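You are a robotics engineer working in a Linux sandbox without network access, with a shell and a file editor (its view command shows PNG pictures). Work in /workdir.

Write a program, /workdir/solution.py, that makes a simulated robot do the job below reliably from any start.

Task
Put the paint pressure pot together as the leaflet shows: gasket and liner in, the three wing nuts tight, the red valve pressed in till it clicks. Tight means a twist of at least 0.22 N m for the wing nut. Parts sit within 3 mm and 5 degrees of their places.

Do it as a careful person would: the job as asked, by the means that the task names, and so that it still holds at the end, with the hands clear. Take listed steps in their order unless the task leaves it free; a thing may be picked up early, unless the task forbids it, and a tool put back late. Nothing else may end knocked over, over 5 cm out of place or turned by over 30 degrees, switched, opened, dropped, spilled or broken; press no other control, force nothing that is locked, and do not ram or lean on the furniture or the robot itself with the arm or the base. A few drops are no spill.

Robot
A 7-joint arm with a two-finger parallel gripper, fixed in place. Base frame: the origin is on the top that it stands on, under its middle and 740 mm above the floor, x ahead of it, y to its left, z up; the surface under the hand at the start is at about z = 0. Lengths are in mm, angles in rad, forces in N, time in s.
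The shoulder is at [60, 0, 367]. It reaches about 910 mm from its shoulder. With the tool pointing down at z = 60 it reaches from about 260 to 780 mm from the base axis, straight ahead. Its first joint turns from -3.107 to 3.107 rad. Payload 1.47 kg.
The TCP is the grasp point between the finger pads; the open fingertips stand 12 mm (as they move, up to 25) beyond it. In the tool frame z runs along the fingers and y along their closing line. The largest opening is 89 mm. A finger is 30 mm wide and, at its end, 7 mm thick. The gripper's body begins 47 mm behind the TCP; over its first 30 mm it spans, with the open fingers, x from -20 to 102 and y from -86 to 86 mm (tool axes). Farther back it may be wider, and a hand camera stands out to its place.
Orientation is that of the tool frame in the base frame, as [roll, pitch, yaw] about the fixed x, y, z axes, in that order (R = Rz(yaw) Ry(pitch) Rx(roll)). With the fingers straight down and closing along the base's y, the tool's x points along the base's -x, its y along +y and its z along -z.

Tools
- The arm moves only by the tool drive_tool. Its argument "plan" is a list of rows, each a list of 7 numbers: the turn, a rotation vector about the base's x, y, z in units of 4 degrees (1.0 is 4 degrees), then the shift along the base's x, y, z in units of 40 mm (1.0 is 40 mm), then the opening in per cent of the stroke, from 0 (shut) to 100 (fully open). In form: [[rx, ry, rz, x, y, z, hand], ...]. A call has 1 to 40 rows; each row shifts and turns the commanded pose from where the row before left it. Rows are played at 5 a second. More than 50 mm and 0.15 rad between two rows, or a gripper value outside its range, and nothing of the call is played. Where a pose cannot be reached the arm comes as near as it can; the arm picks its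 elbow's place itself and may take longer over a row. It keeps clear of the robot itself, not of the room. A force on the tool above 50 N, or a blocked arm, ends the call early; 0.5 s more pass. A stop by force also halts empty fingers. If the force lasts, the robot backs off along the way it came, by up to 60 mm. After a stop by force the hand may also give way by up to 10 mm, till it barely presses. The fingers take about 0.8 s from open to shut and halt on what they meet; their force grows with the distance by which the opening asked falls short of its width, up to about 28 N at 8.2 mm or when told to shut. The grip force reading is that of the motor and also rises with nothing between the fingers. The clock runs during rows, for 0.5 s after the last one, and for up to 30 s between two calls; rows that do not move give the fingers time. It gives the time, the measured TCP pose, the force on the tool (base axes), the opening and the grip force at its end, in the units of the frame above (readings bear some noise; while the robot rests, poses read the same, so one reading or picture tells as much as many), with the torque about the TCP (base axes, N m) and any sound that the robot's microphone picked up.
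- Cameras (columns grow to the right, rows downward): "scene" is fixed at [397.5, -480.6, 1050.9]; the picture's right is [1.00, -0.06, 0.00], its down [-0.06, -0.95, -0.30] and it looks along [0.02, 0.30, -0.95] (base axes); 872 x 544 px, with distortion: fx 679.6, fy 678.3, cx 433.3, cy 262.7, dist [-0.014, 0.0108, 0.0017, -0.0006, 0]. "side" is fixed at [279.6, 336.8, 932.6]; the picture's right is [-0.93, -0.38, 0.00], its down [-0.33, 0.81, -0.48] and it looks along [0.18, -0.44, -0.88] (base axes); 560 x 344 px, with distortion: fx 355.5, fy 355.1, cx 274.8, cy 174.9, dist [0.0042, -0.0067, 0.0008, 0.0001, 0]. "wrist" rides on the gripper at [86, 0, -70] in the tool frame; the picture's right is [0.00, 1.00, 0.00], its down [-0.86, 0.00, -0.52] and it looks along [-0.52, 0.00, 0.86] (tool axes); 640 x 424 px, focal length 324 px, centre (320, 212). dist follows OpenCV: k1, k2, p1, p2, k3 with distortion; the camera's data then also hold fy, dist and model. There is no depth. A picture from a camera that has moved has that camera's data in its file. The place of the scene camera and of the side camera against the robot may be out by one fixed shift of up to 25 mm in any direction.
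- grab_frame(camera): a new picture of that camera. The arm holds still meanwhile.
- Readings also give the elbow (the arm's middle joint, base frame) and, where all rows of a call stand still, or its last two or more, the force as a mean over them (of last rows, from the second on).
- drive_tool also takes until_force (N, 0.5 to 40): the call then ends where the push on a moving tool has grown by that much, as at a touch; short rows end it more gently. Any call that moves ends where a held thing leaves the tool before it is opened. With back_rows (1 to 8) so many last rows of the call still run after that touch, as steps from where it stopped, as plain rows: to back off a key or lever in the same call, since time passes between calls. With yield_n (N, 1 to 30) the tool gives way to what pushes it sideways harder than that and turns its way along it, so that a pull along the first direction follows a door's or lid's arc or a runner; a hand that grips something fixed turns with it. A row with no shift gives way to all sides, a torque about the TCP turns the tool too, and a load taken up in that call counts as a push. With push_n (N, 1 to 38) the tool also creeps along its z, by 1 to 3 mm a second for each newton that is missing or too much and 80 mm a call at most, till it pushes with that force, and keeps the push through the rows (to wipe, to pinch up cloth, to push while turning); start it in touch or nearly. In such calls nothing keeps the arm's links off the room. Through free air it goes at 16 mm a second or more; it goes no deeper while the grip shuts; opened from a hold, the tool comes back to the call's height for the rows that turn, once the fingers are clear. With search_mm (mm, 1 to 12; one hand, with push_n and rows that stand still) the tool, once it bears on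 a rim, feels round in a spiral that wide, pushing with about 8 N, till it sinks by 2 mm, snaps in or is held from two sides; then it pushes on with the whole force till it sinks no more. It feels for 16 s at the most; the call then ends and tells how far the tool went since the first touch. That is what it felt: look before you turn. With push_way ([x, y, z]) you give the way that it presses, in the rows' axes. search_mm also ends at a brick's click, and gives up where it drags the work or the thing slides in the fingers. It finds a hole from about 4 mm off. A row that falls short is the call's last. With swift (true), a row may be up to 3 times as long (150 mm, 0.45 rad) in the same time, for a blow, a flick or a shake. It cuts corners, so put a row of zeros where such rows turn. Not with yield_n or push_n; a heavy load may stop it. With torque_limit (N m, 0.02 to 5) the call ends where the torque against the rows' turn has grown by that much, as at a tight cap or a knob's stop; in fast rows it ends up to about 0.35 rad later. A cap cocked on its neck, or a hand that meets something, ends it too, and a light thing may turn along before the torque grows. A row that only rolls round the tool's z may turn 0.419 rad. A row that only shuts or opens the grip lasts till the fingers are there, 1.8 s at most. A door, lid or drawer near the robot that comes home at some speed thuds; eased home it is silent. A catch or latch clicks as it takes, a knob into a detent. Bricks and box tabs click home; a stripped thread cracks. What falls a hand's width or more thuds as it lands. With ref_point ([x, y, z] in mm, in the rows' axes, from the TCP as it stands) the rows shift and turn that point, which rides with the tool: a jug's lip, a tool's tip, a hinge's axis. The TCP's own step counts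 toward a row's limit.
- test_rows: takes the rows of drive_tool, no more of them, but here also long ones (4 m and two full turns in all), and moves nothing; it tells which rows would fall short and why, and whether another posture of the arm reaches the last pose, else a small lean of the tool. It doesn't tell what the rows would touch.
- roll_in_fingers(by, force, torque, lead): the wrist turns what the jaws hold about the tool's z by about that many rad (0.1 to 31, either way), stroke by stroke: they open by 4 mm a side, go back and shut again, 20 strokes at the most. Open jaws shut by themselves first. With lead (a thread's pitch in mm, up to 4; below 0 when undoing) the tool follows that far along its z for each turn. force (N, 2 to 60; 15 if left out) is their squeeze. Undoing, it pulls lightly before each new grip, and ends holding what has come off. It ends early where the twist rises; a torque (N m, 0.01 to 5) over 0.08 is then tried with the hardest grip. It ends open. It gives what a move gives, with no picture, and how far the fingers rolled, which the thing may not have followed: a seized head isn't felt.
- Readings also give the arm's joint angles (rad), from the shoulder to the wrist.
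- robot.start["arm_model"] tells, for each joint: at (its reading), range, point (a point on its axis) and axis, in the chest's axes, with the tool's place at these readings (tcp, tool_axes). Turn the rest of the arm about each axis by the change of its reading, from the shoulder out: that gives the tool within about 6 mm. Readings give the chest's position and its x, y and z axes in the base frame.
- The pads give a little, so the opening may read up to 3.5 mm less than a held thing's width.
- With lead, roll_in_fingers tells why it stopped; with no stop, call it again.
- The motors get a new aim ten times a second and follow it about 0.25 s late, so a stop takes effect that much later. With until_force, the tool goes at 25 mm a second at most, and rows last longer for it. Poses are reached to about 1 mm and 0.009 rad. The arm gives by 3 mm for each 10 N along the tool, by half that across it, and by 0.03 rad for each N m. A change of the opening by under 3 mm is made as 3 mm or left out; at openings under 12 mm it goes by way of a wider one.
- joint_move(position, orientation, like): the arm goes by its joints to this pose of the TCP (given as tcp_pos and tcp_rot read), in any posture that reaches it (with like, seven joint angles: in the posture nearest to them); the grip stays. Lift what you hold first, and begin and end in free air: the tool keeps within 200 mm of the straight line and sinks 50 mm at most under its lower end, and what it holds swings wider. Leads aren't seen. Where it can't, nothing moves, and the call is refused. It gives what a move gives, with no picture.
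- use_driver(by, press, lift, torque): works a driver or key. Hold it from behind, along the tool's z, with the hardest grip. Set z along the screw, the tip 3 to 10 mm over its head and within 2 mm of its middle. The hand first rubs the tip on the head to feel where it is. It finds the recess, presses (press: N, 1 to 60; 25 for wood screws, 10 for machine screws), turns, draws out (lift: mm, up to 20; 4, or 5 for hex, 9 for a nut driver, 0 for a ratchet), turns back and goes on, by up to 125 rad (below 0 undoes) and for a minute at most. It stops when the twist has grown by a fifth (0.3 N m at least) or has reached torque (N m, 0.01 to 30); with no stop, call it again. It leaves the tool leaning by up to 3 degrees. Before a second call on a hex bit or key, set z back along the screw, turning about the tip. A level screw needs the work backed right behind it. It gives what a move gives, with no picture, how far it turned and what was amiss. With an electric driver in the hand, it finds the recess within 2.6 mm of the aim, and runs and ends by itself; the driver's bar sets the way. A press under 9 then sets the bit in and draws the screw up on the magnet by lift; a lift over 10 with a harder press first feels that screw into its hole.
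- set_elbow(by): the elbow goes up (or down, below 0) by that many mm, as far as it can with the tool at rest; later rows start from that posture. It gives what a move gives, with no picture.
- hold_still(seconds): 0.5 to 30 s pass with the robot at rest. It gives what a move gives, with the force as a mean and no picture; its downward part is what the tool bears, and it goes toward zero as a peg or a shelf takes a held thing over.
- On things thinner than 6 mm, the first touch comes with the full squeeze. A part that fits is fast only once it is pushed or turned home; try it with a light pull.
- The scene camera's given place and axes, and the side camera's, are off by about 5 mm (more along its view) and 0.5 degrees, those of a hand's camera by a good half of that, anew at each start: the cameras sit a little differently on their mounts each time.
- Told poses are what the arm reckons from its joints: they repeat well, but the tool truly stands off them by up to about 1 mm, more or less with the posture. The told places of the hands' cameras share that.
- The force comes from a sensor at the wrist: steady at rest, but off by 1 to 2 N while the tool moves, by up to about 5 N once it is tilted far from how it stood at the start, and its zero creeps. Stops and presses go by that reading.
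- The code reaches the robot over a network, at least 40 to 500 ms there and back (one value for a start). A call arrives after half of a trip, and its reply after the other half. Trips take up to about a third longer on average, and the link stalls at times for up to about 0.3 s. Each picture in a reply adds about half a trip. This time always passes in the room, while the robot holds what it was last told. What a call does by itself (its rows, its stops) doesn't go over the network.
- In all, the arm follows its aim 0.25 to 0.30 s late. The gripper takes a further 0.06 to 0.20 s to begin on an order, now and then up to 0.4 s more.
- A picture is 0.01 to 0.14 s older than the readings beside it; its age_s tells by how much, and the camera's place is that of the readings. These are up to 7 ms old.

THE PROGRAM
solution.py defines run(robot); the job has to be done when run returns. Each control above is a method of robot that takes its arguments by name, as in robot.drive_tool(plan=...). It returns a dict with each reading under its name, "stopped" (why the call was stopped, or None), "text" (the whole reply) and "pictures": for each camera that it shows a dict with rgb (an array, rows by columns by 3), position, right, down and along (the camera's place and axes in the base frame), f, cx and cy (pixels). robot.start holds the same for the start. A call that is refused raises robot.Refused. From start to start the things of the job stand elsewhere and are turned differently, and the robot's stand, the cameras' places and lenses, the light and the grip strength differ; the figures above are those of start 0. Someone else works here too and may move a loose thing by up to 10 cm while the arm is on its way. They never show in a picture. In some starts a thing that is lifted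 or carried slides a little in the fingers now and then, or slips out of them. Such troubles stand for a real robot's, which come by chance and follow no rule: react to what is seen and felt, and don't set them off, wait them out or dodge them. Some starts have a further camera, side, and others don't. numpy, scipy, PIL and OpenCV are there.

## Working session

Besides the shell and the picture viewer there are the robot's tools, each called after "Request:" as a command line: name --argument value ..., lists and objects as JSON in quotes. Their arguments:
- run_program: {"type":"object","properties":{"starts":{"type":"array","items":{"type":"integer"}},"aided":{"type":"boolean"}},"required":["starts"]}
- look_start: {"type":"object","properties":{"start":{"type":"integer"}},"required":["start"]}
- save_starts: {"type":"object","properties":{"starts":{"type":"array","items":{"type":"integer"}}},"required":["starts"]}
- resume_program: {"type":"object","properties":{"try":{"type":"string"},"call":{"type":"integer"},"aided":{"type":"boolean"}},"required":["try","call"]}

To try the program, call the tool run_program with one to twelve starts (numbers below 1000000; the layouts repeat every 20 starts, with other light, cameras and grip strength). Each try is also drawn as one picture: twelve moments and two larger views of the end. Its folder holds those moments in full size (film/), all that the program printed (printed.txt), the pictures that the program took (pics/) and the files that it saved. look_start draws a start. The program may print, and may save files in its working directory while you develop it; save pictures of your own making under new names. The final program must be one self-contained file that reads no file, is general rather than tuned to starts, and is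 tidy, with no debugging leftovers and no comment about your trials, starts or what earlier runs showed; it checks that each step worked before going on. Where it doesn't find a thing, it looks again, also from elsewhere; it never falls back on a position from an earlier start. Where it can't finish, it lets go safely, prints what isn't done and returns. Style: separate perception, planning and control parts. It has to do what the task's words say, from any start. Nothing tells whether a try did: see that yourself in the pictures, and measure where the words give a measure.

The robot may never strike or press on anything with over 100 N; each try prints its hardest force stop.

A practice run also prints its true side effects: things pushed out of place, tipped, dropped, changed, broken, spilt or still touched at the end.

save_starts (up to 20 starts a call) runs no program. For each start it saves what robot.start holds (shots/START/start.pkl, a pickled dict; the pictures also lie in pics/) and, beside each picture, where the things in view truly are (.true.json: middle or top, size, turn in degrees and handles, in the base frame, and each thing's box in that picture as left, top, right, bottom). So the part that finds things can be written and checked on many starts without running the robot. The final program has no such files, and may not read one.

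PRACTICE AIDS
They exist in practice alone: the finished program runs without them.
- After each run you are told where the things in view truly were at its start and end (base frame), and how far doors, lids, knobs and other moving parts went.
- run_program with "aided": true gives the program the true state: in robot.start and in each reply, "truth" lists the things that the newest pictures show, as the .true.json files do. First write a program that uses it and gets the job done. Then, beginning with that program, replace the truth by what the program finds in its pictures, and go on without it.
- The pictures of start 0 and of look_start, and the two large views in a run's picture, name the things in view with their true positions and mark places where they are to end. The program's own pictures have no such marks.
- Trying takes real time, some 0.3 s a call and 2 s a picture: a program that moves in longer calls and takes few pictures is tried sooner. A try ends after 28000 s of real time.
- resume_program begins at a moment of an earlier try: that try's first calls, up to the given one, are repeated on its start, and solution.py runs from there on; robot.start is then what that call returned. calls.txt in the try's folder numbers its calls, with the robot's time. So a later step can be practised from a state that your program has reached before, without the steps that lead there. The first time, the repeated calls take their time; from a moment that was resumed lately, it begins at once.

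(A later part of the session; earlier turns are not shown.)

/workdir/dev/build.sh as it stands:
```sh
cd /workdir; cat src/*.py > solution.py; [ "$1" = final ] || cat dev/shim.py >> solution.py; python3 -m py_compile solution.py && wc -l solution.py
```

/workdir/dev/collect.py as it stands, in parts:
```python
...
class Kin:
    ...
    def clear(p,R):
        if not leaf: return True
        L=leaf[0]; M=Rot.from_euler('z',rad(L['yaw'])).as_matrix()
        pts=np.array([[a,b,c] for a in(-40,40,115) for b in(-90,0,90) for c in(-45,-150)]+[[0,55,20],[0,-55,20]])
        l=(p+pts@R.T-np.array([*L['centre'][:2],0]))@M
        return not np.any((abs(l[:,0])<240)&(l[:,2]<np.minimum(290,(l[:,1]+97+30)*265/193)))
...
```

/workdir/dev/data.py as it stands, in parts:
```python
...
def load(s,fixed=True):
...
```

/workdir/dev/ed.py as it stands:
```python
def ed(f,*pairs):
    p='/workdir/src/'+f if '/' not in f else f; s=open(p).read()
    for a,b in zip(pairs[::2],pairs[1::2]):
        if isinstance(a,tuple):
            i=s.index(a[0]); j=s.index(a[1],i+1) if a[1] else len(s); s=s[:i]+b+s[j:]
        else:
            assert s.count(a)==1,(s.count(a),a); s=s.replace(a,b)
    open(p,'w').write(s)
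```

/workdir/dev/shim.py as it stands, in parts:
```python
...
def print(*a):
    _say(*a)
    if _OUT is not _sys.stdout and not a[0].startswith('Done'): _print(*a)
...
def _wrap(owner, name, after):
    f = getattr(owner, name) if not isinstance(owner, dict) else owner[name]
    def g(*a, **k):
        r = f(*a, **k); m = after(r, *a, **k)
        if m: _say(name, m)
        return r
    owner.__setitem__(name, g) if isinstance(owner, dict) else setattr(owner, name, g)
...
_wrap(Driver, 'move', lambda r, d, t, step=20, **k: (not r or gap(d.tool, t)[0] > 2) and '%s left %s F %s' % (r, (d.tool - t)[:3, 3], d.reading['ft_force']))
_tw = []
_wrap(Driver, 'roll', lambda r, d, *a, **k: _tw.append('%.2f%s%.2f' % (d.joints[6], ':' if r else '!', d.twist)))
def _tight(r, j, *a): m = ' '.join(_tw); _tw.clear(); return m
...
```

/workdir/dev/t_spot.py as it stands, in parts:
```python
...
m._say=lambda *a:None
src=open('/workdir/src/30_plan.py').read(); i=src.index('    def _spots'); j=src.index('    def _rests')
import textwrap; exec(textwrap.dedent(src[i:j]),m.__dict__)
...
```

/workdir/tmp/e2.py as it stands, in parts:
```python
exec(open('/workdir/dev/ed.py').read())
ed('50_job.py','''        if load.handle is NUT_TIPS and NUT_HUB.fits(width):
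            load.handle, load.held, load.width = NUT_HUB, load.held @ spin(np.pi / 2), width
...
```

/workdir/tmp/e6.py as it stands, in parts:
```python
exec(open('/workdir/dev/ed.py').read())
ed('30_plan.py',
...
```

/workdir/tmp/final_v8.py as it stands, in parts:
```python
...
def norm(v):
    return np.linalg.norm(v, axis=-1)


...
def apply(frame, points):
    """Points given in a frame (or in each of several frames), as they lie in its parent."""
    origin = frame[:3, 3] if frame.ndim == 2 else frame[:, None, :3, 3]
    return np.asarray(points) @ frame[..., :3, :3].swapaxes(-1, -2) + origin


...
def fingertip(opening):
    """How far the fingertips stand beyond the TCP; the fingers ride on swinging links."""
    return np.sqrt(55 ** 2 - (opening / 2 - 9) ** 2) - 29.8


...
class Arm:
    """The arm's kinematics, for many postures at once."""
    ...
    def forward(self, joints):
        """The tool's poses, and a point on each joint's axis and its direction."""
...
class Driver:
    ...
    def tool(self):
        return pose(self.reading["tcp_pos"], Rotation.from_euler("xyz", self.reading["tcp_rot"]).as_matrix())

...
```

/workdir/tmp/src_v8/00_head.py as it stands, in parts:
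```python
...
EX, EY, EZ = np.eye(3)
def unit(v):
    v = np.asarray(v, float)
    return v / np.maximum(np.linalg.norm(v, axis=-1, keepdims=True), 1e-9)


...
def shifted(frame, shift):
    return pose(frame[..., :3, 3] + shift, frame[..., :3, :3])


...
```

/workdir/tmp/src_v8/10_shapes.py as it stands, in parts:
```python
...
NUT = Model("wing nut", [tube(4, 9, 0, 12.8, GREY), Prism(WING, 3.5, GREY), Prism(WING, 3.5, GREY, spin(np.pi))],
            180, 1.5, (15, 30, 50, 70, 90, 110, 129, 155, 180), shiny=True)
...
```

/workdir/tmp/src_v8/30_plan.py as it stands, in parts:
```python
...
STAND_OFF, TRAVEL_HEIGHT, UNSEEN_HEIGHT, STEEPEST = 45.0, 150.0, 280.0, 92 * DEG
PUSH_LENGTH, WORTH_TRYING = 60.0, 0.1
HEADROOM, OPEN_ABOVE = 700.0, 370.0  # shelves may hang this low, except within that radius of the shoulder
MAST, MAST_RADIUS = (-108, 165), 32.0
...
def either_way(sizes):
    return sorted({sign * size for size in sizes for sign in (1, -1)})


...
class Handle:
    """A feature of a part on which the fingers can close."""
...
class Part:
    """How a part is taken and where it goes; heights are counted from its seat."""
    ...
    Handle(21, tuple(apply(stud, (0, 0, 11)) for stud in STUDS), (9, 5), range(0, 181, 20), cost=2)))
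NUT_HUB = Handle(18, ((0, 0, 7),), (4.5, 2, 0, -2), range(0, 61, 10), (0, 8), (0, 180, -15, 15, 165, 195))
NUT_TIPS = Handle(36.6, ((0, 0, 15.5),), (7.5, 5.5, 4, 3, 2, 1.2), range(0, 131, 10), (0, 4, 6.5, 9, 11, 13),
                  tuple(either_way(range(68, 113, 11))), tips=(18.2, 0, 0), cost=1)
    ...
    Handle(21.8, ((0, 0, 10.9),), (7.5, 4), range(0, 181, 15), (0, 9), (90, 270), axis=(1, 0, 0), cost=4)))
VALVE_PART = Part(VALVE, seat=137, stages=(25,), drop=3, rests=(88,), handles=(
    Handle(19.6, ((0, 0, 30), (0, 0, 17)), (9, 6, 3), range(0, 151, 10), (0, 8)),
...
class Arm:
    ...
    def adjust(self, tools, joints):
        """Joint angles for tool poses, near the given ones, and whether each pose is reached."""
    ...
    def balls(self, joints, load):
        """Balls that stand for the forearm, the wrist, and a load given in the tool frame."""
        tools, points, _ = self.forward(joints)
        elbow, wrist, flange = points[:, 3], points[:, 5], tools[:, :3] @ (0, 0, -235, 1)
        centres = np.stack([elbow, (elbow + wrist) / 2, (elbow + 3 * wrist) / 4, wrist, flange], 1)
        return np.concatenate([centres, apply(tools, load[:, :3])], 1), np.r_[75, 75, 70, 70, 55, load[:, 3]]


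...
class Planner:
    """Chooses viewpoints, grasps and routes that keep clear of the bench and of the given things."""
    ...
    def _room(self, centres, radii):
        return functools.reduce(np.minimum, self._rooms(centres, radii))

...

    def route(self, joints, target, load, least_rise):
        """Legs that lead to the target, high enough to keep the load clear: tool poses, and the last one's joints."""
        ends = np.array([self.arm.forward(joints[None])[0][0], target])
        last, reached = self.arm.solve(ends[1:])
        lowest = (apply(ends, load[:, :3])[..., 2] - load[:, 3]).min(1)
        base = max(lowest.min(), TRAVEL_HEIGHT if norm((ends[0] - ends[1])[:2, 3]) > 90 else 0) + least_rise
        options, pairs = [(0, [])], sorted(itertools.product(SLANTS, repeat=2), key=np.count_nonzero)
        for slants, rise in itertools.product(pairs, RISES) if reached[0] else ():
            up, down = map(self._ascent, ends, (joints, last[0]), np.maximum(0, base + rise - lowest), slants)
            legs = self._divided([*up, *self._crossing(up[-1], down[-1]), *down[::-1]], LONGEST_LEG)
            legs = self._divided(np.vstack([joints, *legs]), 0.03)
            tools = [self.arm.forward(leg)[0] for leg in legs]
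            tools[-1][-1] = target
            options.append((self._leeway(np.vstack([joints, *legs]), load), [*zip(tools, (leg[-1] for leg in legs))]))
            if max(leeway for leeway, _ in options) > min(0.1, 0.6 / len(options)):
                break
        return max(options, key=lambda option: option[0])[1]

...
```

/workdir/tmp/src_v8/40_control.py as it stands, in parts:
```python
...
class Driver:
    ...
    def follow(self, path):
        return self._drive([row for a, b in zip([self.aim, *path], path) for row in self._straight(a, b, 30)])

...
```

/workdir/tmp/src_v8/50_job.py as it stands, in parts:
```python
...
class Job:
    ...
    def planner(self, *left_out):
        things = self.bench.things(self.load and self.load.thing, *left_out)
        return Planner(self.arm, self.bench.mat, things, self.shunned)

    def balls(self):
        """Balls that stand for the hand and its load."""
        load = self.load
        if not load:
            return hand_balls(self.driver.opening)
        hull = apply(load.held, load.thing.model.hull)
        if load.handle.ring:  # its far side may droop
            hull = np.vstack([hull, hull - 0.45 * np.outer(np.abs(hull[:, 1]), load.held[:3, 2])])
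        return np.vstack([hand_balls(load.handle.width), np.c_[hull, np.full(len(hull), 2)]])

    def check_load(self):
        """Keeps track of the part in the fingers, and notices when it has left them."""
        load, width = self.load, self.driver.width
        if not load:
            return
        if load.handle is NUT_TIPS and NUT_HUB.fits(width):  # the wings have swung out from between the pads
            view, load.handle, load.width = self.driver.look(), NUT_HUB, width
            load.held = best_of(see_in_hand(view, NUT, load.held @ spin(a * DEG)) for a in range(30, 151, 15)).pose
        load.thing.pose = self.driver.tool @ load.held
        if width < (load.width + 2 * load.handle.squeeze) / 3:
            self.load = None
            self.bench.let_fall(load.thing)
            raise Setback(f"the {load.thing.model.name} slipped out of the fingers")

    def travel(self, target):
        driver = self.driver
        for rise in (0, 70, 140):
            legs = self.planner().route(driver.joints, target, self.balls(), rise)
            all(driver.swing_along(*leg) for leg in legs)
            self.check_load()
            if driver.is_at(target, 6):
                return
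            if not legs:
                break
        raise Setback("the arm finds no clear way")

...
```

View /workdir/tmp/a.jpg

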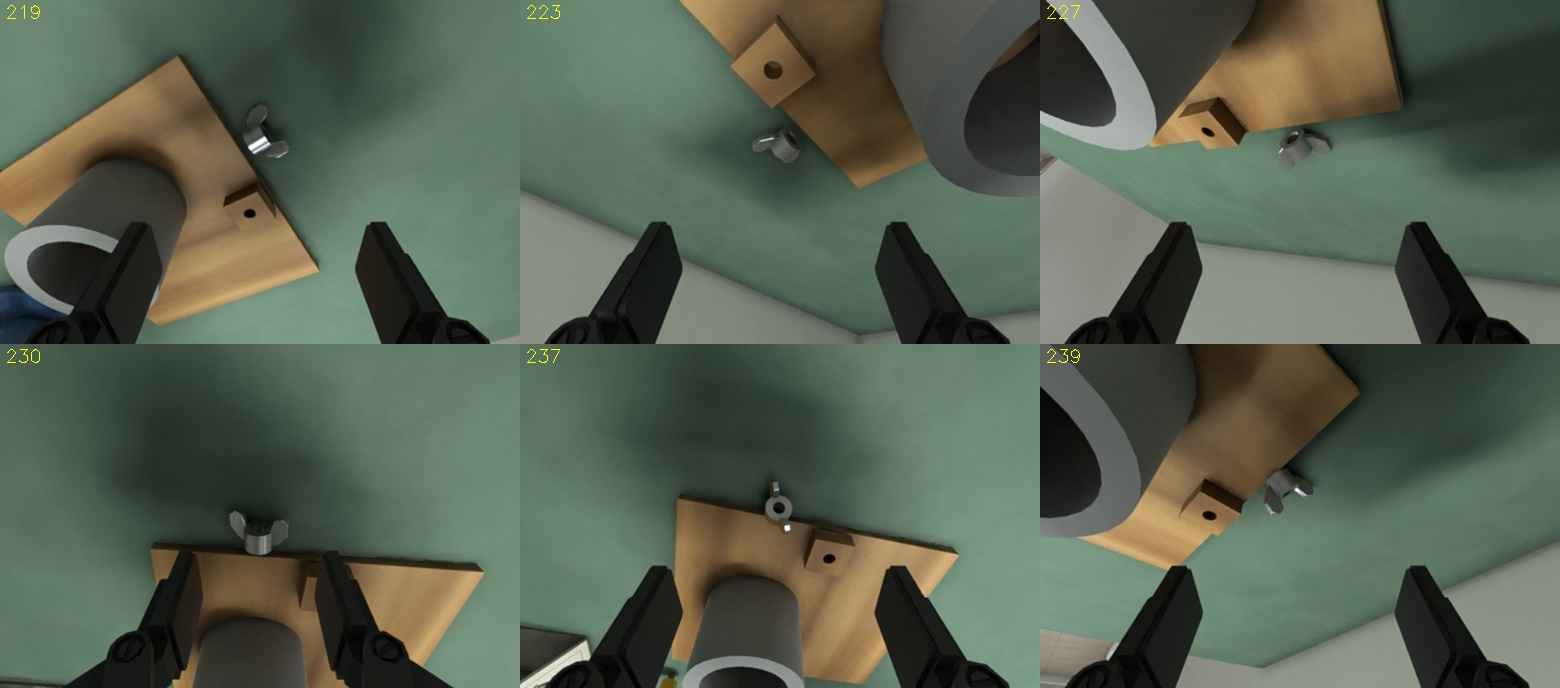

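```bash
cd /workdir && python3 - <<'E'
import pickle,numpy as np,sys,types
m=types.ModuleType('sol'); sys.modules['sol']=m
exec(compile(open('tmp/final_v8.py').read(),'sol','exec'),m.__dict__)
np.set_printoptions(suppress=True,precision=2)
st,log=pickle.load(open('runs/040_start155/log.pkl','rb'))
a=m.Arm(st); print(a.points); print(a.axes); print(np.array(st['arm_model']['range']))
p=a.points; print('upper',m.norm(p[3]-p[1]),'fore',m.norm(p[5]-p[3]),'hand',m.norm(a.tool[:3,3]-p[5]),'stretch',a.stretch)
from scipy.optimize import minimize
R=np.array(st['arm_model']['range'])
def tip(q,o=20): return m.apply(a.forward(np.array([q]))[0][0],m.EZ*m.fingertip(o))
r=minimize(lambda q:-m.norm(tip(q)-a.shoulder),[0,1.4,0,.3,0,.2,0],bounds=R,constraints={'type':'eq','fun':lambda q:tip(q)[2]-12},method='SLSQP')
print(r.x,-r.fun,tip(r.x))
print(m.norm(np.array([918,-210,10])-a.shoulder), m.norm((np.array([918,-210,10])-a.shoulder)[:2]))
E
```

```text
[[ 60.     0.19 366.9 ]
 [ 60.     0.19 366.9 ]
 [ 24.09 -48.   653.7 ]
 [ 68.2  -21.41 663.7 ]
 [351.63 163.53 570.1 ]
 [351.63 163.53 570.1 ]
 [414.24 206.22 472.9 ]]
[[ 0.    0.    1.  ]
 [-0.8   0.6   0.  ]
 [-0.12 -0.16  0.98]
 [-0.53  0.85  0.08]
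 [ 0.73  0.5  -0.47]
 [-0.56  0.83  0.  ]
 [-0.   -0.   -1.  ]]
[[-3.05  3.05]
 [-2.02  2.06]
 [-3.05  3.05]
 [-0.05  3.16]
 [-3.05  3.05]
 [-1.66  3.11]
 [-3.05  3.05]]
upper 297.6979005995038 fore 351.14316821151806 hand 258.2085595531379 stretch 632.6200420907463
[ 0.    1.85 -0.85  0.4   0.    0.05  0.25] 931.2668452361211 [ 912.31 -121.77   12.  ]
952.7437249040269 883.370248165513
```

```bash
cd /workdir && cat > tmp/e.py <<'E'
exec(open('/workdir/dev/ed.py').read())
ed('30_plan.py',
('NUT_HUB = Handle(','VALVE_PART = '),
'''NUT_PART = Part(NUT, seat=126.5, stages=(24,), drop=3, rests=(0, 25), handles=(  # hub, wings, wing tips, ends
    Handle(18, ((0, 0, 7),), (4.5, 2, 0, -2), range(0, 61, 10), (0, 8), (0, 180, -15, 15, 165, 195)),
    Handle(3.5, ((0, 0, 18), (14, 0, 17), (-14, 0, 17)), (4, 2.5), range(0, 61, 10), (0, 8), (0, 180), cost=1.4),
    Handle(36.6, ((0, 0, 15.5),), (7.5, 5.5, 4, 3, 2, 1.2), range(0, 131, 10), (0, 4, 6.5, 9, 11, 13),
           tuple(either_way(range(68, 113, 11))), tips=(18.2, 0, 0), squeeze=30, cost=1),
    Handle(21.8, ((0, 0, 10.9),), (7.5, 4), range(0, 181, 15), (0, 9), (90, 270), axis=(1, 0, 0), cost=4)))
''',
'PUSH_LENGTH, WORTH_TRYING = 60.0, 0.1\n','CARRY_HEIGHTS, PUSH_LENGTH, WORTH_TRYING = (50, 75, 108), 60.0, 0.1\n',
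'''    def route(self, joints, target, load, least_rise):
''','''    def low_way(self, tool, joints, target, load):
        """The ends of a level stretch toward the target, as low and as long as there is room for; perhaps none."""
        way, lowest = (target - tool)[:3, 3] * [1, 1, 0], (apply(tool, load[:, :3])[:, 2] - load[:, 3]).min()
        shifts, options = np.outer(np.arange(0, max(norm(way) - 100, 1), 10), unit(way)), [(0, [])]
        for height in np.maximum(CARRY_HEIGHTS, lowest):
            tools = shifted(tool, shifts + (height - lowest) * EZ)
            postures, reached = self.arm.adjust(tools, np.tile(joints, (len(tools), 1)))
            room = self._room(*self.arm.balls(postures, load)).min(1)
            count = np.argmin([*(reached & (room > np.clip(room[0] - 1, 12, 25))), False])
            options.append((max(count - 4, 0) * (TRAVEL_HEIGHT - height), tools[[0, count - 1]]))
        return max(options, key=lambda option: option[0])[1]

    def route(self, joints, target, load, least_rise):
''')
ed('50_job.py',
('        if load.handle is NUT_TIPS','        load.thing.pose = self.driver.tool @ load.held\n        if width'),'',
'''        load, width = self.load, self.driver.width
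        if not load:
            return
        load.thing.pose = self.driver.tool @ load.held
        if width < (''','''        load = self.load
        if not load:
            return
        load.thing.pose = self.driver.tool @ load.held
        if self.driver.width < (''',
'''        driver = self.driver
        for rise in (0, 70, 140):
''','''        """Goes to a pose by a clear way; a load is kept low where it can be, so that it has not far to fall."""
        driver = self.driver
        if self.load:
            driver.follow(self.planner().low_way(driver.tool, driver.joints, target, self.balls()))
            self.check_load()
        for rise in (0, 70, 140):
''')
ed('/workdir/dev/shim.py',"_tw = []\n","_wrap(Planner, 'low_way', lambda r, p, t, j, g, l: len(r) and 'up %.0f along %.0f of %.0f' % ((r[0] - t)[2, 3], norm((r[1] - r[0])[:3, 3]), norm((g - t)[:2, 3])))\n_tw = []\n")
E
python3 tmp/e.py; grep -n "NUT_TIPS\|NUT_HUB" src/*.py dev/*.py; awk 'length>120' src/*.py; cat dev/t_dry.py; cat dev/all.sh
```

```text
"""The whole job on a kinematic robot with perfect sight: reports setbacks and the least true clearance of swings."""
from t_plan import *
import data,warnings
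warnings.simplefilter('ignore')
class Fake:
    class Refused(Exception): pass
    def __init__(s,start):
        s.start=start; s.arm=Arm(start); s.arm.range=np.transpose(start["arm_model"]["range"])+[[0.03],[-0.03]]; s.arm.stretch/=0.98; s.q=np.array(start['joint angles']); s.T=s.arm.forward(s.q[None])[0][0]; s.w=89; s.n=0; s.dq=0; s.worst=(99,''); s.notes=[]; s.obj=0; s.top=(0,'')
    def rd(s): return {'tcp_pos':s.T[:3,3].copy(),'tcp_rot':Rotation.from_matrix(s.T[:3,:3]).as_euler('xyz'),'joint angles':s.q,'gripper_width':s.w,'moment':[0,0,0],'ft_force':[0,0,0],'stopped':None,'heard':'snap'}
    def joint_move(s,position,orientation,like):
        T=pose(position,Rotation.from_euler('xyz',orientation).as_matrix()); path=np.linspace(s.q,like,40); j=s.job; s.n+=1; s.dq+=np.abs(s.q-like).max()
        c,r=s.arm.balls(path,j.balls()); P=s.arm.forward(path)[0][:,:3,3]
        if P[:,2].min()<min(P[0,2],P[-1,2])-45: s.notes.append('SINK')
        if j.load: s.top=max(s.top,(round(apply(s.arm.forward(path)[0]@j.load.held,j.load.thing.model.hull)[...,2].min(1).max()),s.step))
        for t in s.truth.things(j.load and j.load.thing):
            d=(t.distance(c.reshape(-1,3)).reshape(c.shape[:2])-r).min() if norm(c-t.middle).min()<t.model.radius+90 else 99
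            if d<s.worst[0]: s.worst=(round(float(d),1),t.model.name,s.step)
        s.q,s.T=np.array(like),T; return s.rd()
    def drive_tool(s,plan,**k):
        for r in plan: s.T=pose(s.T[:3,3]+40*np.array(r[3:6]),rot(4*DEG*np.array(r[:3]))@s.T[:3,:3]); s.w=max(r[6]*.89,s.obj)
        q,ok=s.arm.adjust(s.T[None],s.q[None]); s.q=q[0]
        if not ok[0]: s.notes.append('SHORT '+s.step)
        return s.rd()
    def grab_frame(s,camera):
        C=s.T@CAMERA; return {'pictures':{'wrist':dict(rgb=np.zeros((4,4,3),np.uint8),position=C[:3,3],right=C[:3,0],down=C[:3,1],along=C[:3,2],f=324,cx=320,cy=212)}}
data.see_in_hand=lambda v,m,h: Thing(m,h,1)
Bench.place_pot=lambda *a,**k: True; Bench.still_there=lambda *a: True
class Dry(Job):
    def examine(j,t):
        if tilt(t.pose)<30*DEG and t.model is NUT and getattr(t,'put',0): t.pose=pose(t.middle*[1,1,0]); t.put=0
        n=2 if tilt(t.pose)<.05 else 4; v=j.inspect(t,n)
        if len(v)<n: j.R.notes.append('%d views %s'%(len(v),t.model.name))
        elif angle_between(v[0].eye-t.middle,v[1].eye-t.middle)<25*DEG: j.R.notes.append('alike '+t.model.name)
        return True
    def take(j,p,t,tr):
        j.R.obj=tr.handle.width
        if tr.cost>1.2: j.R.notes.append('%s:w%.0f c%.1f %.0f/%.0f'%(t.model.name,tr.handle.width,tr.cost,lean_of(t.pose@tr.grasp)/DEG,lean_of(tr.goal@tr.grasp)/DEG))
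        Job.take(j,p,t,tr)
    def set_down(j,g): t=j.load.thing; Job.set_down(j,g); t.pose=g; t.put=1
    def release(j): Job.release(j); j.R.obj=0
    def run_down(j,n,l): j.reach_nut(n); j.leave_nut(n); n.pose=shifted(n.pose,-7.5*EZ); return True
    def tighten(j,n,r):
        if r>.05: j.check_nut(n); j.reach_nut(n); j.leave_nut(n)
        return True
def make(s):
    R=Fake(pickle.load(open(f'/workdir/shots/{s}/start.pkl','rb'))); j=Dry(R); j.R=R; R.job=j; R.truth=b=bench_of(s)
    for t in b.loose:
        if t.model is LINER and tilt(t.pose)>2.5: t.pose=turned(t.pose,rot(t.pose[:3,0]*np.pi),t.middle)
        t.pose=b.grounded(t)
    return R,j
if __name__=='__main__':
  for s in [int(a) for a in sys.argv[1:]] or ALL:
    R,j=make(s); t0=time.time(); R.step='survey'; print(s)
    n=[len(j.look_from(j.planner().overview(*SURVEYS[0])))]; j.bench=R.truth
    n+=[len(j.inspect(t,4)) for t in (j.bench.pot,*[t for t in j.bench.fixtures if 'board' in t.model.name])]+[len(j.look_from(j.planner().overview(*a))) for a in SURVEYS]
    try:
        for R.step,f in (('gasket',lambda:j.fit(GASKET_PART)),('liner',lambda:j.fit(LINER_PART)),('lid',lambda:j.fit(LID_PART)),('nuts',j.fit_nuts),('valve',j.fit_valve),('end',j.withdraw)): f()
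    except (GaveUp,Setback) as e: R.notes.append('STOP %s'%e)
    print('  dry',n,R.n,'%.0f rad'%R.dq,R.worst,R.top,R.notes,'%.0fs'%(time.time()-t0),flush=True)
python3 $1 12 20 21 22 23 24 25 26 27 28 > /workdir/tmp/o1 2>&1 &  python3 $1 29 30 31 33 34 35 36 37 38 39 > /workdir/tmp/o2 2>&1; wait
cat /workdir/tmp/o1 /workdir/tmp/o2 | awk '/^[0-9]/{s=$1;next}{print $1,$2,s,$0}' | sed 's/  */ /g' | sort -s -k1,1 | cut -d' ' -f3- | cut -c1-${2:-110}
```

```bash
cd /workdir && python3 - <<'E'
exec(open('/workdir/dev/ed.py').read())
ed('/workdir/dev/t_dry.py','class Dry(Job):','''_lw=Planner.low_way; LOW=[]
def lw(p,t,j,g,l):
    r=_lw(p,t,j,g,l); LOW.append('%.0f+%.0f/%.0f'%((r[0]-t)[2,3],norm((r[1]-r[0])[:3,3]),norm((g-t)[:2,3])) if len(r) else '-/%.0f'%norm((g-t)[:2,3])); return r
Planner.low_way=lw
class Dry(Job):''',"print('  dry',n,R.n,'%.0f rad'%R.dq,R.worst,R.top,R.notes,'%.0fs'%(time.time()-t0),flush=True)","print('  dry',R.n,R.worst,R.top,R.notes,*LOW,flush=True); LOW.clear()")
E
sh dev/build.sh && cd dev && sh all.sh t_dry.py 230 2>&1 | tail -45
```

```text
2064 solution.py
12 dry 142 (-2.9, 'lid board', 'lid') (202, 'nuts') ['lid:w7 c4.4 60/68'] 32+90/224 68+280/389 10+290/390 10+190/359 10+310/411 10+170/291 2+230/416 68+310/417
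20 dry 125 (7.0, 'pot', 'gasket') (196, 'gasket') ['wing nut:w4 c3.0 30/30'] 32+140/381 10+70/179 13+150/255 54+260/386 27+110/270 27+170/273 68+40/151
21 dry 128 (8.2, 'pot', 'gasket') (192, 'gasket') ['wing nut:w18 c1.3 10/10'] 18+150/279 2+230/355 0+140/245 -/93 10+130/231 10+190/300 68+40/170
22 dry 119 (7.6, 'pot', 'gasket') (194, 'nuts') [] 0+140/305 10+70/192 13+140/240 60+50/154 27+150/328 60+150/257 -/142
23 dry 122 (6.7, 'pot', 'gasket') (195, 'nuts') [] 57+200/330 35+50/169 0+130/235 35+260/363 2+140/339 2+210/348 10+100/231
24 dry 121 (8.1, 'pot', 'gasket') (200, 'gasket') [] 18+100/322 10+50/158 13+180/288 10+70/174 10+130/309 2+170/354 2+110/248
25 dry 127 (8.1, 'pot', 'gasket') (194, 'valve') [] 57+160/283 10+70/187 19+200/309 68+60/217 2+170/309 2+210/314 68+300/446
26 dry 125 (7.0, 'lid board', 'valve') (201, 'gasket') [] 32+60/357 10+50/158 19+170/277 10+50/153 2+130/307 2+160/261 68+270/389
27 dry 139 (5.3, 'pot', 'lid') (203, 'nuts') ['lid:w26 c2.5 42/70'] 18+190/296 2+160/274 0+250/373 35+260/394 2+100/298 10+150/251 -/140
28 dry 128 (1.0, "robot's foot", 'gasket') (192, 'nuts') [] -/256 10+180/313 19+220/327 35+330/435 2+170/366 27+270/373 10+140/281
29 dry 122 (8.1, 'pot', 'gasket') (198, 'nuts') [] 57+150/258 2+240/362 19+190/298 10+130/236 60+230/333 10+230/445 60+290/396
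30 dry 121 (8.1, 'pot', 'gasket') (195, 'nuts') [] 57+60/183 10+130/238 19+190/293 68+310/483 27+130/238 2+220/329 10+70/177
31 dry 125 (8.1, 'pot', 'gasket') (192, 'nuts') [] 57+150/259 10+90/196 19+150/256 35+110/263 35+180/295 27+180/369 27+90/191
33 dry 118 (7.5, 'liner', 'gasket') (193, 'nuts') [] 32+160/262 2+180/315 13+190/300 10+40/150 27+220/389 60+280/380 2+80/218
34 dry 122 (8.1, 'pot', 'gasket') (195, 'nuts') [] 0+120/231 10+210/344 13+140/242 68+250/351 60+140/243 2+200/376 68+320/421
35 dry 121 (6.7, "robot's foot", 'gasket') (193, 'nuts') [] -/295 -/131 0+150/259 10+50/158 2+170/360 2+220/327 -/126
36 dry 137 (8.1, 'pot', 'gasket') (202, 'nuts') ['wing nut:w37 c5.7 10/90'] 32+110/239 10+260/384 0+120/224 68+200/304 0+130/307 2+170/272 68+50/177
37 dry 127 (8.1, 'pot', 'gasket') (200, 'nuts') ['wing nut:w37 c3.1 40/40'] 0+230/367 10+80/212 19+120/229 68+310/439 2+80/184 2+140/330 68+160/285
38 dry 125 (7.2, 'pot', 'gasket') (207, 'gasket') [] 32+70/381 10+60/176 19+130/236 68+260/364 60+150/255 27+170/372 2+60/173
39 dry 124 (8.2, 'pot', 'gasket') (200, 'nuts') [] 57+150/258 10+160/265 0+140/248 -/130 60+210/370 10+170/281 10+50/157
```

Request:
run_program --starts '[175,176,126,152,161,167,77,63,156,151,160,168]' --aided true

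```text
start 175: the program ran to its end; ended at 975 s after 452 calls; force stops 0; side effects: none; picture: runs/049_start175/film.png
truly, at the start (base frame, mm): blue pressure pot middle [340.0, 65.0, 68.0], turned -46.0 degrees; black gasket middle [152.0, 262.0, 20.0], turned -74.0 degrees; white liner cup middle [423.0, 166.0, 46.0], turned 118.0 degrees; pot lid middle [589.0, -111.0, 65.0], turned 29.0 degrees; red relief valve middle [441.0, -9.0, 20.0], turned 28.0 degrees; wing nut middle [532.0, 55.0, 12.0], turned -50.0 degrees; wing nut middle [512.0, -199.0, 20.0], turned 47.0 degrees; wing nut middle [551.0, -252.0, 20.0], turned 12.0 degrees; paint pot leaflet middle [553.0, 282.0, 133.0], turned -44.0 degrees
truly, at the end (base frame, mm): blue pressure pot middle [340.0, 64.0, 68.0], turned -46.0 degrees; black gasket middle [341.0, 64.0, 94.0], turned -127.0 degrees; white liner cup middle [340.0, 65.0, 64.0], turned 75.0 degrees; pot lid middle [330.0, 66.0, 89.0], turned 74.0 degrees; red relief valve middle [340.0, 64.0, 156.0], turned 45.0 degrees; wing nut middle [382.0, 105.0, 130.0], turned -32.0 degrees; wing nut middle [284.0, 81.0, 130.0], turned 83.0 degrees; wing nut middle [354.0, 8.0, 130.0], turned -5.0 degrees; paint pot leaflet middle [553.0, 282.0, 133.0], turned -44.0 degrees; lid board middle [572.0, -154.0, 39.0], turned -53.0 degrees

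start 176: the program ran to its end; ended at 1167 s after 577 calls; force stops 0; side effects: none; picture: runs/049_start176/film.png
truly, at the start (base frame, mm): blue pressure pot middle [390.0, -129.0, 68.0], turned -79.0 degrees; black gasket middle [236.0, 79.0, 20.0], turned -38.0 degrees; white liner cup middle [311.0, 242.0, 49.0], turned 135.0 degrees; pot lid middle [600.0, -208.0, 70.0], turned -26.0 degrees; red relief valve middle [561.0, -83.0, 20.0], turned 135.0 degrees; wing nut middle [681.0, -327.0, 8.0], turned -135.0 degrees; wing nut middle [543.0, -326.0, 20.0], turned -104.0 degrees; wing nut middle [572.0, -367.0, 20.0], turned 110.0 degrees; lid board middle [571.0, -263.0, 39.0], turned -49.0 degrees
truly, at the end (base frame, mm): blue pressure pot middle [390.0, -129.0, 68.0], turned -80.0 degrees; black gasket middle [390.0, -130.0, 94.0], turned -169.0 degrees; white liner cup middle [390.0, -129.0, 64.0], turned 31.0 degrees; pot lid middle [400.0, -127.0, 89.0], turned -80.0 degrees; red relief valve middle [390.0, -129.0, 156.0], turned 129.0 degrees; wing nut middle [447.0, -119.0, 130.0], turned 48.0 degrees; wing nut middle [353.0, -85.0, 130.0], turned -67.0 degrees; wing nut middle [371.0, -184.0, 130.0], turned 161.0 degrees; lid board middle [571.0, -263.0, 39.0], turned -49.0 degrees; paint pot leaflet middle [599.0, 158.0, 133.0], turned -50.0 degrees
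Trying again: the gasket slipped out of the fingers.
Trying again: the wing nut has moved.
Trying again: the wing nut has moved.
Trying again: the fingers missed the wing nut.
Trying again: the fingers missed the wing nut.
Trying again: the fingers missed the wing nut.
Trying again: the fingers missed the wing nut.
Trying again: the wing nut slipped out of the fingers.

start 126: the program ran to its end; ended at 882 s after 428 calls; force stops 0; side effects: none; picture: runs/049_start126/film.png
truly, at the start (base frame, mm): blue pressure pot middle [424.0, -162.0, 68.0], turned -34.0 degrees; black gasket middle [223.0, 95.0, 20.0], turned -47.0 degrees; white liner cup middle [324.0, -41.0, 46.0], turned 120.0 degrees; pot lid middle [681.0, -276.0, 70.0], turned -51.0 degrees; red relief valve middle [769.0, -347.0, 20.0], turned -45.0 degrees; wing nut middle [606.0, -148.0, 12.0], turned 29.0 degrees; wing nut middle [591.0, -368.0, 20.0], turned 160.0 degrees; wing nut middle [628.0, -405.0, 20.0], turned 14.0 degrees; lid board middle [644.0, -306.0, 39.0], turned -51.0 degrees
truly, at the end (base frame, mm): blue pressure pot middle [424.0, -161.0, 68.0], turned -34.0 degrees; black gasket middle [425.0, -161.0, 94.0], turned 33.0 degrees; white liner cup middle [424.0, -161.0, 64.0], turned 51.0 degrees; pot lid middle [430.0, -154.0, 89.0], turned -35.0 degrees; red relief valve middle [424.0, -162.0, 156.0], turned -3.0 degrees; wing nut middle [457.0, -114.0, 130.0], turned -27.0 degrees; wing nut middle [449.0, -214.0, 130.0], turned 110.0 degrees; wing nut middle [366.0, -157.0, 130.0], turned -123.0 degrees; lid board middle [644.0, -306.0, 39.0], turned -51.0 degrees; paint pot leaflet middle [701.0, 97.0, 133.0], turned -46.0 degrees

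start 152: the program ran to its end; ended at 1049 s after 520 calls; force stops 0; side effects: none; picture: runs/049_start152/film.png
truly, at the start (base frame, mm): blue pressure pot middle [392.0, -53.0, 68.0], turned 163.0 degrees; black gasket middle [214.0, 104.0, 20.0], turned -38.0 degrees; white liner cup middle [380.0, 336.0, 46.0], turned 117.0 degrees; pot lid middle [585.0, 12.0, 58.0], turned -177.0 degrees; red relief valve middle [757.0, -256.0, 20.0], turned -146.0 degrees; wing nut middle [591.0, -458.0, 12.0], turned -6.0 degrees; wing nut middle [544.0, -315.0, 12.0], turned 2.0 degrees; wing nut middle [623.0, -327.0, 20.0], turned 21.0 degrees; paint pot leaflet middle [625.0, 183.0, 133.0], turned -47.0 degrees; gasket board middle [242.0, 140.0, 9.0], turned -38.0 degrees
truly, at the end (base frame, mm): blue pressure pot middle [391.0, -53.0, 68.0], turned 163.0 degrees; black gasket middle [391.0, -53.0, 94.0], turned -9.0 degrees; white liner cup middle [391.0, -53.0, 64.0], turned 51.0 degrees; pot lid middle [388.0, -63.0, 89.0], turned 163.0 degrees; red relief valve middle [391.0, -53.0, 156.0], turned -147.0 degrees; wing nut middle [448.0, -40.0, 130.0], turned -34.0 degrees; wing nut middle [352.0, -10.0, 130.0], turned -149.0 degrees; wing nut middle [374.0, -108.0, 130.0], turned -34.0 degrees; paint pot leaflet middle [625.0, 183.0, 133.0], turned -47.0 degrees; lid board middle [629.0, -227.0, 39.0], turned -45.0 degrees; gasket board middle [242.0, 140.0, 9.0], turned -38.0 degrees
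Trying again: the wing nut slipped out of the fingers.

start 161: the program ran to its end; ended at 912 s after 469 calls; force stops 0; side effects: none; picture: runs/049_start161/film.png
truly, at the start (base frame, mm): blue pressure pot middle [395.0, -88.0, 68.0], turned 38.0 degrees; black gasket middle [189.0, 110.0, 20.0], turned -33.0 degrees; white liner cup middle [251.0, 237.0, 54.0], turned -122.0 degrees; pot lid middle [602.0, -215.0, 70.0], turned 136.0 degrees; red relief valve middle [369.0, -255.0, 20.0], turned 70.0 degrees; wing nut middle [274.0, -42.0, 12.0], turned -13.0 degrees; wing nut middle [496.0, -337.0, 12.0], turned -126.0 degrees; wing nut middle [527.0, -371.0, 12.0], turned -155.0 degrees; lid board middle [586.0, -217.0, 39.0], turned -48.0 degrees
truly, at the end (base frame, mm): blue pressure pot middle [395.0, -89.0, 68.0], turned 38.0 degrees; black gasket middle [395.0, -89.0, 94.0], turned -23.0 degrees; white liner cup middle [395.0, -88.0, 64.0], turned -155.0 degrees; pot lid middle [390.0, -98.0, 89.0], turned 158.0 degrees; red relief valve middle [394.0, -89.0, 156.0], turned 179.0 degrees; wing nut middle [373.0, -143.0, 130.0], turned 133.0 degrees; wing nut middle [359.0, -43.0, 130.0], turned -109.0 degrees; wing nut middle [452.0, -80.0, 130.0], turned 152.0 degrees; paint pot leaflet middle [588.0, 178.0, 133.0], turned -38.0 degrees; lid board middle [586.0, -218.0, 39.0], turned -48.0 degrees
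Trying again: the wing nut slipped out of the fingers.

start 167: the program ran to its end; ended at 1104 s after 486 calls; force stops 0; side effects: none; picture: runs/049_start167/film.png
truly, at the start (base frame, mm): blue pressure pot middle [468.0, 135.0, 68.0], turned -13.0 degrees; black gasket middle [180.0, 196.0, 20.0], turned -33.0 degrees; white liner cup middle [259.0, 312.0, 54.0], turned -91.0 degrees; pot lid middle [766.0, 277.0, 50.0], turned 144.0 degrees; red relief valve middle [542.0, 16.0, 20.0], turned 164.0 degrees; wing nut middle [853.0, 50.0, 12.0], turned 164.0 degrees; wing nut middle [711.0, 117.0, 20.0], turned 101.0 degrees; wing nut middle [759.0, 62.0, 12.0], turned 78.0 degrees; paint pot leaflet middle [394.0, 489.0, 133.0], turned -1.0 degrees; gasket board middle [205.0, 234.0, 9.0], turned -33.0 degrees
truly, at the end (base frame, mm): blue pressure pot middle [466.0, 135.0, 68.0], turned -13.0 degrees; black gasket middle [466.0, 134.0, 94.0], turned -80.0 degrees; white liner cup middle [467.0, 135.0, 64.0], turned -139.0 degrees; pot lid middle [474.0, 127.0, 89.0], turned -133.0 degrees; red relief valve middle [467.0, 134.0, 156.0], turned -161.0 degrees; wing nut middle [479.0, 191.0, 130.0], turned 105.0 degrees; wing nut middle [411.0, 118.0, 130.0], turned 119.0 degrees; wing nut middle [509.0, 95.0, 130.0], turned -55.0 degrees; lid board middle [710.0, 192.0, 39.0], turned 1.0 degrees; paint pot leaflet middle [394.0, 489.0, 133.0], turned -1.0 degrees; gasket board middle [205.0, 234.0, 9.0], turned -33.0 degrees
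Trying again: the gasket slipped out of the fingers.
Trying again: the gasket slipped out of the fingers.

start 77: the program ran to its end; ended at 1096 s after 518 calls; force stops 0; side effects: none; picture: runs/049_start77/film.png
truly, at the start (base frame, mm): blue pressure pot middle [441.0, -120.0, 68.0], turned 143.0 degrees; black gasket middle [194.0, 140.0, 20.0], turned -9.0 degrees; white liner cup middle [425.0, 91.0, 46.0], turned -101.0 degrees; pot lid middle [663.0, -192.0, 70.0], turned -45.0 degrees; red relief valve middle [726.0, -125.0, 20.0], turned 62.0 degrees; wing nut middle [840.0, -263.0, 12.0], turned 55.0 degrees; wing nut middle [554.0, -303.0, 20.0], turned 165.0 degrees; wing nut middle [623.0, -326.0, 20.0], turned 20.0 degrees; paint pot leaflet middle [658.0, 202.0, 133.0], turned -44.0 degrees; gasket board middle [201.0, 185.0, 9.0], turned -9.0 degrees
truly, at the end (base frame, mm): blue pressure pot middle [440.0, -121.0, 68.0], turned 143.0 degrees; black gasket middle [440.0, -121.0, 94.0], turned -25.0 degrees; white liner cup middle [441.0, -121.0, 64.0], turned 69.0 degrees; pot lid middle [449.0, -122.0, 89.0], turned -97.0 degrees; red relief valve middle [439.0, -121.0, 156.0], turned 35.0 degrees; wing nut middle [498.0, -128.0, 130.0], turned -45.0 degrees; wing nut middle [405.0, -167.0, 130.0], turned 125.0 degrees; wing nut middle [418.0, -67.0, 130.0], turned -79.0 degrees; lid board middle [629.0, -226.0, 39.0], turned -45.0 degrees; paint pot leaflet middle [658.0, 202.0, 133.0], turned -44.0 degrees
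Trying again: the liner slipped out of the fingers.
Trying again: the liner slipped out of the fingers.
Trying again: the wing nut slipped out of the fingers.

start 63: the program ran to its end; ended at 1103 s after 599 calls; force stops 0; side effects: none; picture: runs/049_start63/film.png
truly, at the start (base frame, mm): blue pressure pot middle [441.0, -26.0, 68.0], turned -119.0 degrees; black gasket middle [224.0, 196.0, 20.0], turned -66.0 degrees; white liner cup middle [389.0, 144.0, 49.0], turned 98.0 degrees; pot lid middle [646.0, -145.0, 68.0], turned -26.0 degrees; red relief valve middle [411.0, -255.0, 20.0], turned -163.0 degrees; wing nut middle [603.0, -400.0, 12.0], turned -70.0 degrees; wing nut middle [576.0, -279.0, 20.0], turned 55.0 degrees; wing nut middle [625.0, -314.0, 20.0], turned -163.0 degrees
truly, at the end (base frame, mm): blue pressure pot middle [441.0, -26.0, 68.0], turned -120.0 degrees; black gasket middle [441.0, -27.0, 94.0], turned 173.0 degrees; white liner cup middle [441.0, -27.0, 64.0], turned 7.0 degrees; pot lid middle [440.0, -16.0, 89.0], turned 0.0 degrees; red relief valve middle [440.0, -26.0, 156.0], turned -123.0 degrees; wing nut middle [391.0, -55.0, 130.0], turned 155.0 degrees; wing nut middle [441.0, 32.0, 130.0], turned -49.0 degrees; wing nut middle [491.0, -54.0, 130.0], turned 139.0 degrees; paint pot leaflet middle [641.0, 206.0, 133.0], turned -50.0 degrees; lid board middle [629.0, -226.0, 39.0], turned -45.0 degrees; gasket board middle [265.0, 214.0, 9.0], turned -66.0 degrees
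Trying again: the liner slipped out of the fingers.
Trying again: the liner does not go in.
Trying again: the wing nut slipped out of the fingers.
Trying again: the wing nut has moved.
Trying again: the wing nut slipped out of the fingers.

start 156: the program ran to its end; ended at 1077 s after 570 calls; force stops 0; side effects: none; picture: runs/049_start156/film.png
truly, at the start (base frame, mm): blue pressure pot middle [390.0, -129.0, 68.0], turned -79.0 degrees; black gasket middle [236.0, 79.0, 20.0], turned -38.0 degrees; white liner cup middle [311.0, 242.0, 49.0], turned 135.0 degrees; pot lid middle [600.0, -208.0, 70.0], turned -26.0 degrees; red relief valve middle [561.0, -83.0, 20.0], turned 135.0 degrees; wing nut middle [681.0, -327.0, 8.0], turned -135.0 degrees; wing nut middle [543.0, -326.0, 20.0], turned -104.0 degrees; wing nut middle [572.0, -367.0, 20.0], turned 110.0 degrees; paint pot leaflet middle [599.0, 158.0, 133.0], turned -50.0 degrees; gasket board middle [264.0, 115.0, 9.0], turned -38.0 degrees
truly, at the end (base frame, mm): blue pressure pot middle [390.0, -128.0, 68.0], turned -80.0 degrees; black gasket middle [389.0, -128.0, 94.0], turned -1.0 degrees; white liner cup middle [390.0, -127.0, 64.0], turned 55.0 degrees; pot lid middle [399.0, -127.0, 89.0], turned -80.0 degrees; red relief valve middle [389.0, -128.0, 156.0], turned 132.0 degrees; wing nut middle [447.0, -118.0, 130.0], turned 90.0 degrees; wing nut middle [370.0, -182.0, 130.0], turned -75.0 degrees; wing nut middle [352.0, -84.0, 130.0], turned -104.0 degrees; lid board middle [571.0, -263.0, 39.0], turned -49.0 degrees; paint pot leaflet middle [599.0, 158.0, 133.0], turned -50.0 degrees
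Trying again: the wing nut slipped out of the fingers.
Trying again: the wing nut slipped out of the fingers.
Trying again: the wing nut slipped out of the fingers.
Trying again: the wing nut has moved.
Trying again: the wing nut slipped out of the fingers.
Trying again: the wing nut slipped out of the fingers.

start 151: the program ran to its end; ended at 861 s after 459 calls; force stops 0; side effects: none; picture: runs/049_start151/film.png
truly, at the start (base frame, mm): blue pressure pot middle [451.0, 294.0, 68.0], turned -154.0 degrees; black gasket middle [149.0, 303.0, 20.0], turned -26.0 degrees; white liner cup middle [329.0, 140.0, 46.0], turned 24.0 degrees; pot lid middle [705.0, 333.0, 70.0], turned 0.0 degrees; red relief valve middle [622.0, 209.0, 28.0], turned 154.0 degrees; wing nut middle [657.0, 433.0, 12.0], turned -92.0 degrees; wing nut middle [711.0, 162.0, 13.0], turned -98.0 degrees; wing nut middle [751.0, 211.0, 20.0], turned -65.0 degrees; paint pot leaflet middle [436.0, 617.0, 133.0], turned 1.0 degrees; gasket board middle [168.0, 344.0, 9.0], turned -26.0 degrees
truly, at the end (base frame, mm): blue pressure pot middle [450.0, 293.0, 68.0], turned -154.0 degrees; black gasket middle [451.0, 293.0, 94.0], turned -69.0 degrees; white liner cup middle [451.0, 294.0, 64.0], turned 60.0 degrees; pot lid middle [456.0, 301.0, 89.0], turned -34.0 degrees; red relief valve middle [450.0, 292.0, 156.0], turned 176.0 degrees; wing nut middle [475.0, 241.0, 130.0], turned -128.0 degrees; wing nut middle [392.0, 298.0, 130.0], turned 124.0 degrees; wing nut middle [483.0, 341.0, 130.0], turned -49.0 degrees; paint pot leaflet middle [436.0, 617.0, 133.0], turned 1.0 degrees; gasket board middle [167.0, 343.0, 9.0], turned -26.0 degrees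; lid board middle [705.0, 285.0, 39.0], turned 0.0 degrees
Trying again: the gasket slipped out of the fingers.

start 160: the program ran to its end; ended at 826 s after 419 calls; force stops 0; side effects: none; picture: runs/049_start160/film.png
truly, at the start (base frame, mm): blue pressure pot middle [475.0, -151.0, 68.0], turned -3.0 degrees; black gasket middle [283.0, 136.0, 20.0], turned -57.0 degrees; white liner cup middle [305.0, -96.0, 46.0], turned 152.0 degrees; pot lid middle [713.0, -247.0, 70.0], turned -32.0 degrees; red relief valve middle [568.0, -270.0, 20.0], turned 96.0 degrees; wing nut middle [779.0, -321.0, 20.0], turned 147.0 degrees; wing nut middle [643.0, -335.0, 20.0], turned -160.0 degrees; wing nut middle [704.0, -386.0, 20.0], turned 33.0 degrees; gasket board middle [321.0, 160.0, 9.0], turned -57.0 degrees; paint pot leaflet middle [732.0, 47.0, 133.0], turned -50.0 degrees
truly, at the end (base frame, mm): blue pressure pot middle [475.0, -150.0, 68.0], turned -3.0 degrees; black gasket middle [475.0, -150.0, 94.0], turned 170.0 degrees; white liner cup middle [474.0, -151.0, 64.0], turned 129.0 degrees; pot lid middle [476.0, -141.0, 89.0], turned -4.0 degrees; red relief valve middle [475.0, -151.0, 156.0], turned 105.0 degrees; wing nut middle [478.0, -93.0, 130.0], turned -156.0 degrees; wing nut middle [423.0, -177.0, 130.0], turned -167.0 degrees; wing nut middle [523.0, -182.0, 130.0], turned 52.0 degrees; paint pot leaflet middle [732.0, 47.0, 133.0], turned -50.0 degrees; lid board middle [687.0, -288.0, 39.0], turned -32.0 degrees

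start 168: the program ran to its end; ended at 951 s after 454 calls; force stops 0; side effects: none; picture: runs/049_start168/film.png
truly, at the start (base frame, mm): blue pressure pot middle [332.0, -11.0, 68.0], turned -88.0 degrees; black gasket middle [181.0, 148.0, 20.0], turned -51.0 degrees; white liner cup middle [282.0, 293.0, 50.0], turned -2.0 degrees; pot lid middle [628.0, -157.0, 70.0], turned -45.0 degrees; red relief valve middle [613.0, -15.0, 20.0], turned -128.0 degrees; wing nut middle [627.0, -374.0, 12.0], turned 51.0 degrees; wing nut middle [559.0, -226.0, 20.0], turned -27.0 degrees; wing nut middle [608.0, -280.0, 20.0], turned -22.0 degrees; paint pot leaflet middle [639.0, 230.0, 133.0], turned -42.0 degrees; gasket board middle [216.0, 176.0, 9.0], turned -51.0 degrees
truly, at the end (base frame, mm): blue pressure pot middle [332.0, -10.0, 68.0], turned -88.0 degrees; black gasket middle [331.0, -10.0, 94.0], turned -169.0 degrees; white liner cup middle [332.0, -10.0, 64.0], turned -50.0 degrees; pot lid middle [341.0, -10.0, 89.0], turned -88.0 degrees; red relief valve middle [331.0, -11.0, 156.0], turned -134.0 degrees; wing nut middle [389.0, -8.0, 130.0], turned 111.0 degrees; wing nut middle [304.0, -61.0, 130.0], turned -169.0 degrees; wing nut middle [301.0, 39.0, 130.0], turned -92.0 degrees; paint pot leaflet middle [639.0, 230.0, 133.0], turned -42.0 degrees; lid board middle [594.0, -191.0, 39.0], turned -45.0 degrees
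Trying again: the wing nut slipped out of the fingers.
```

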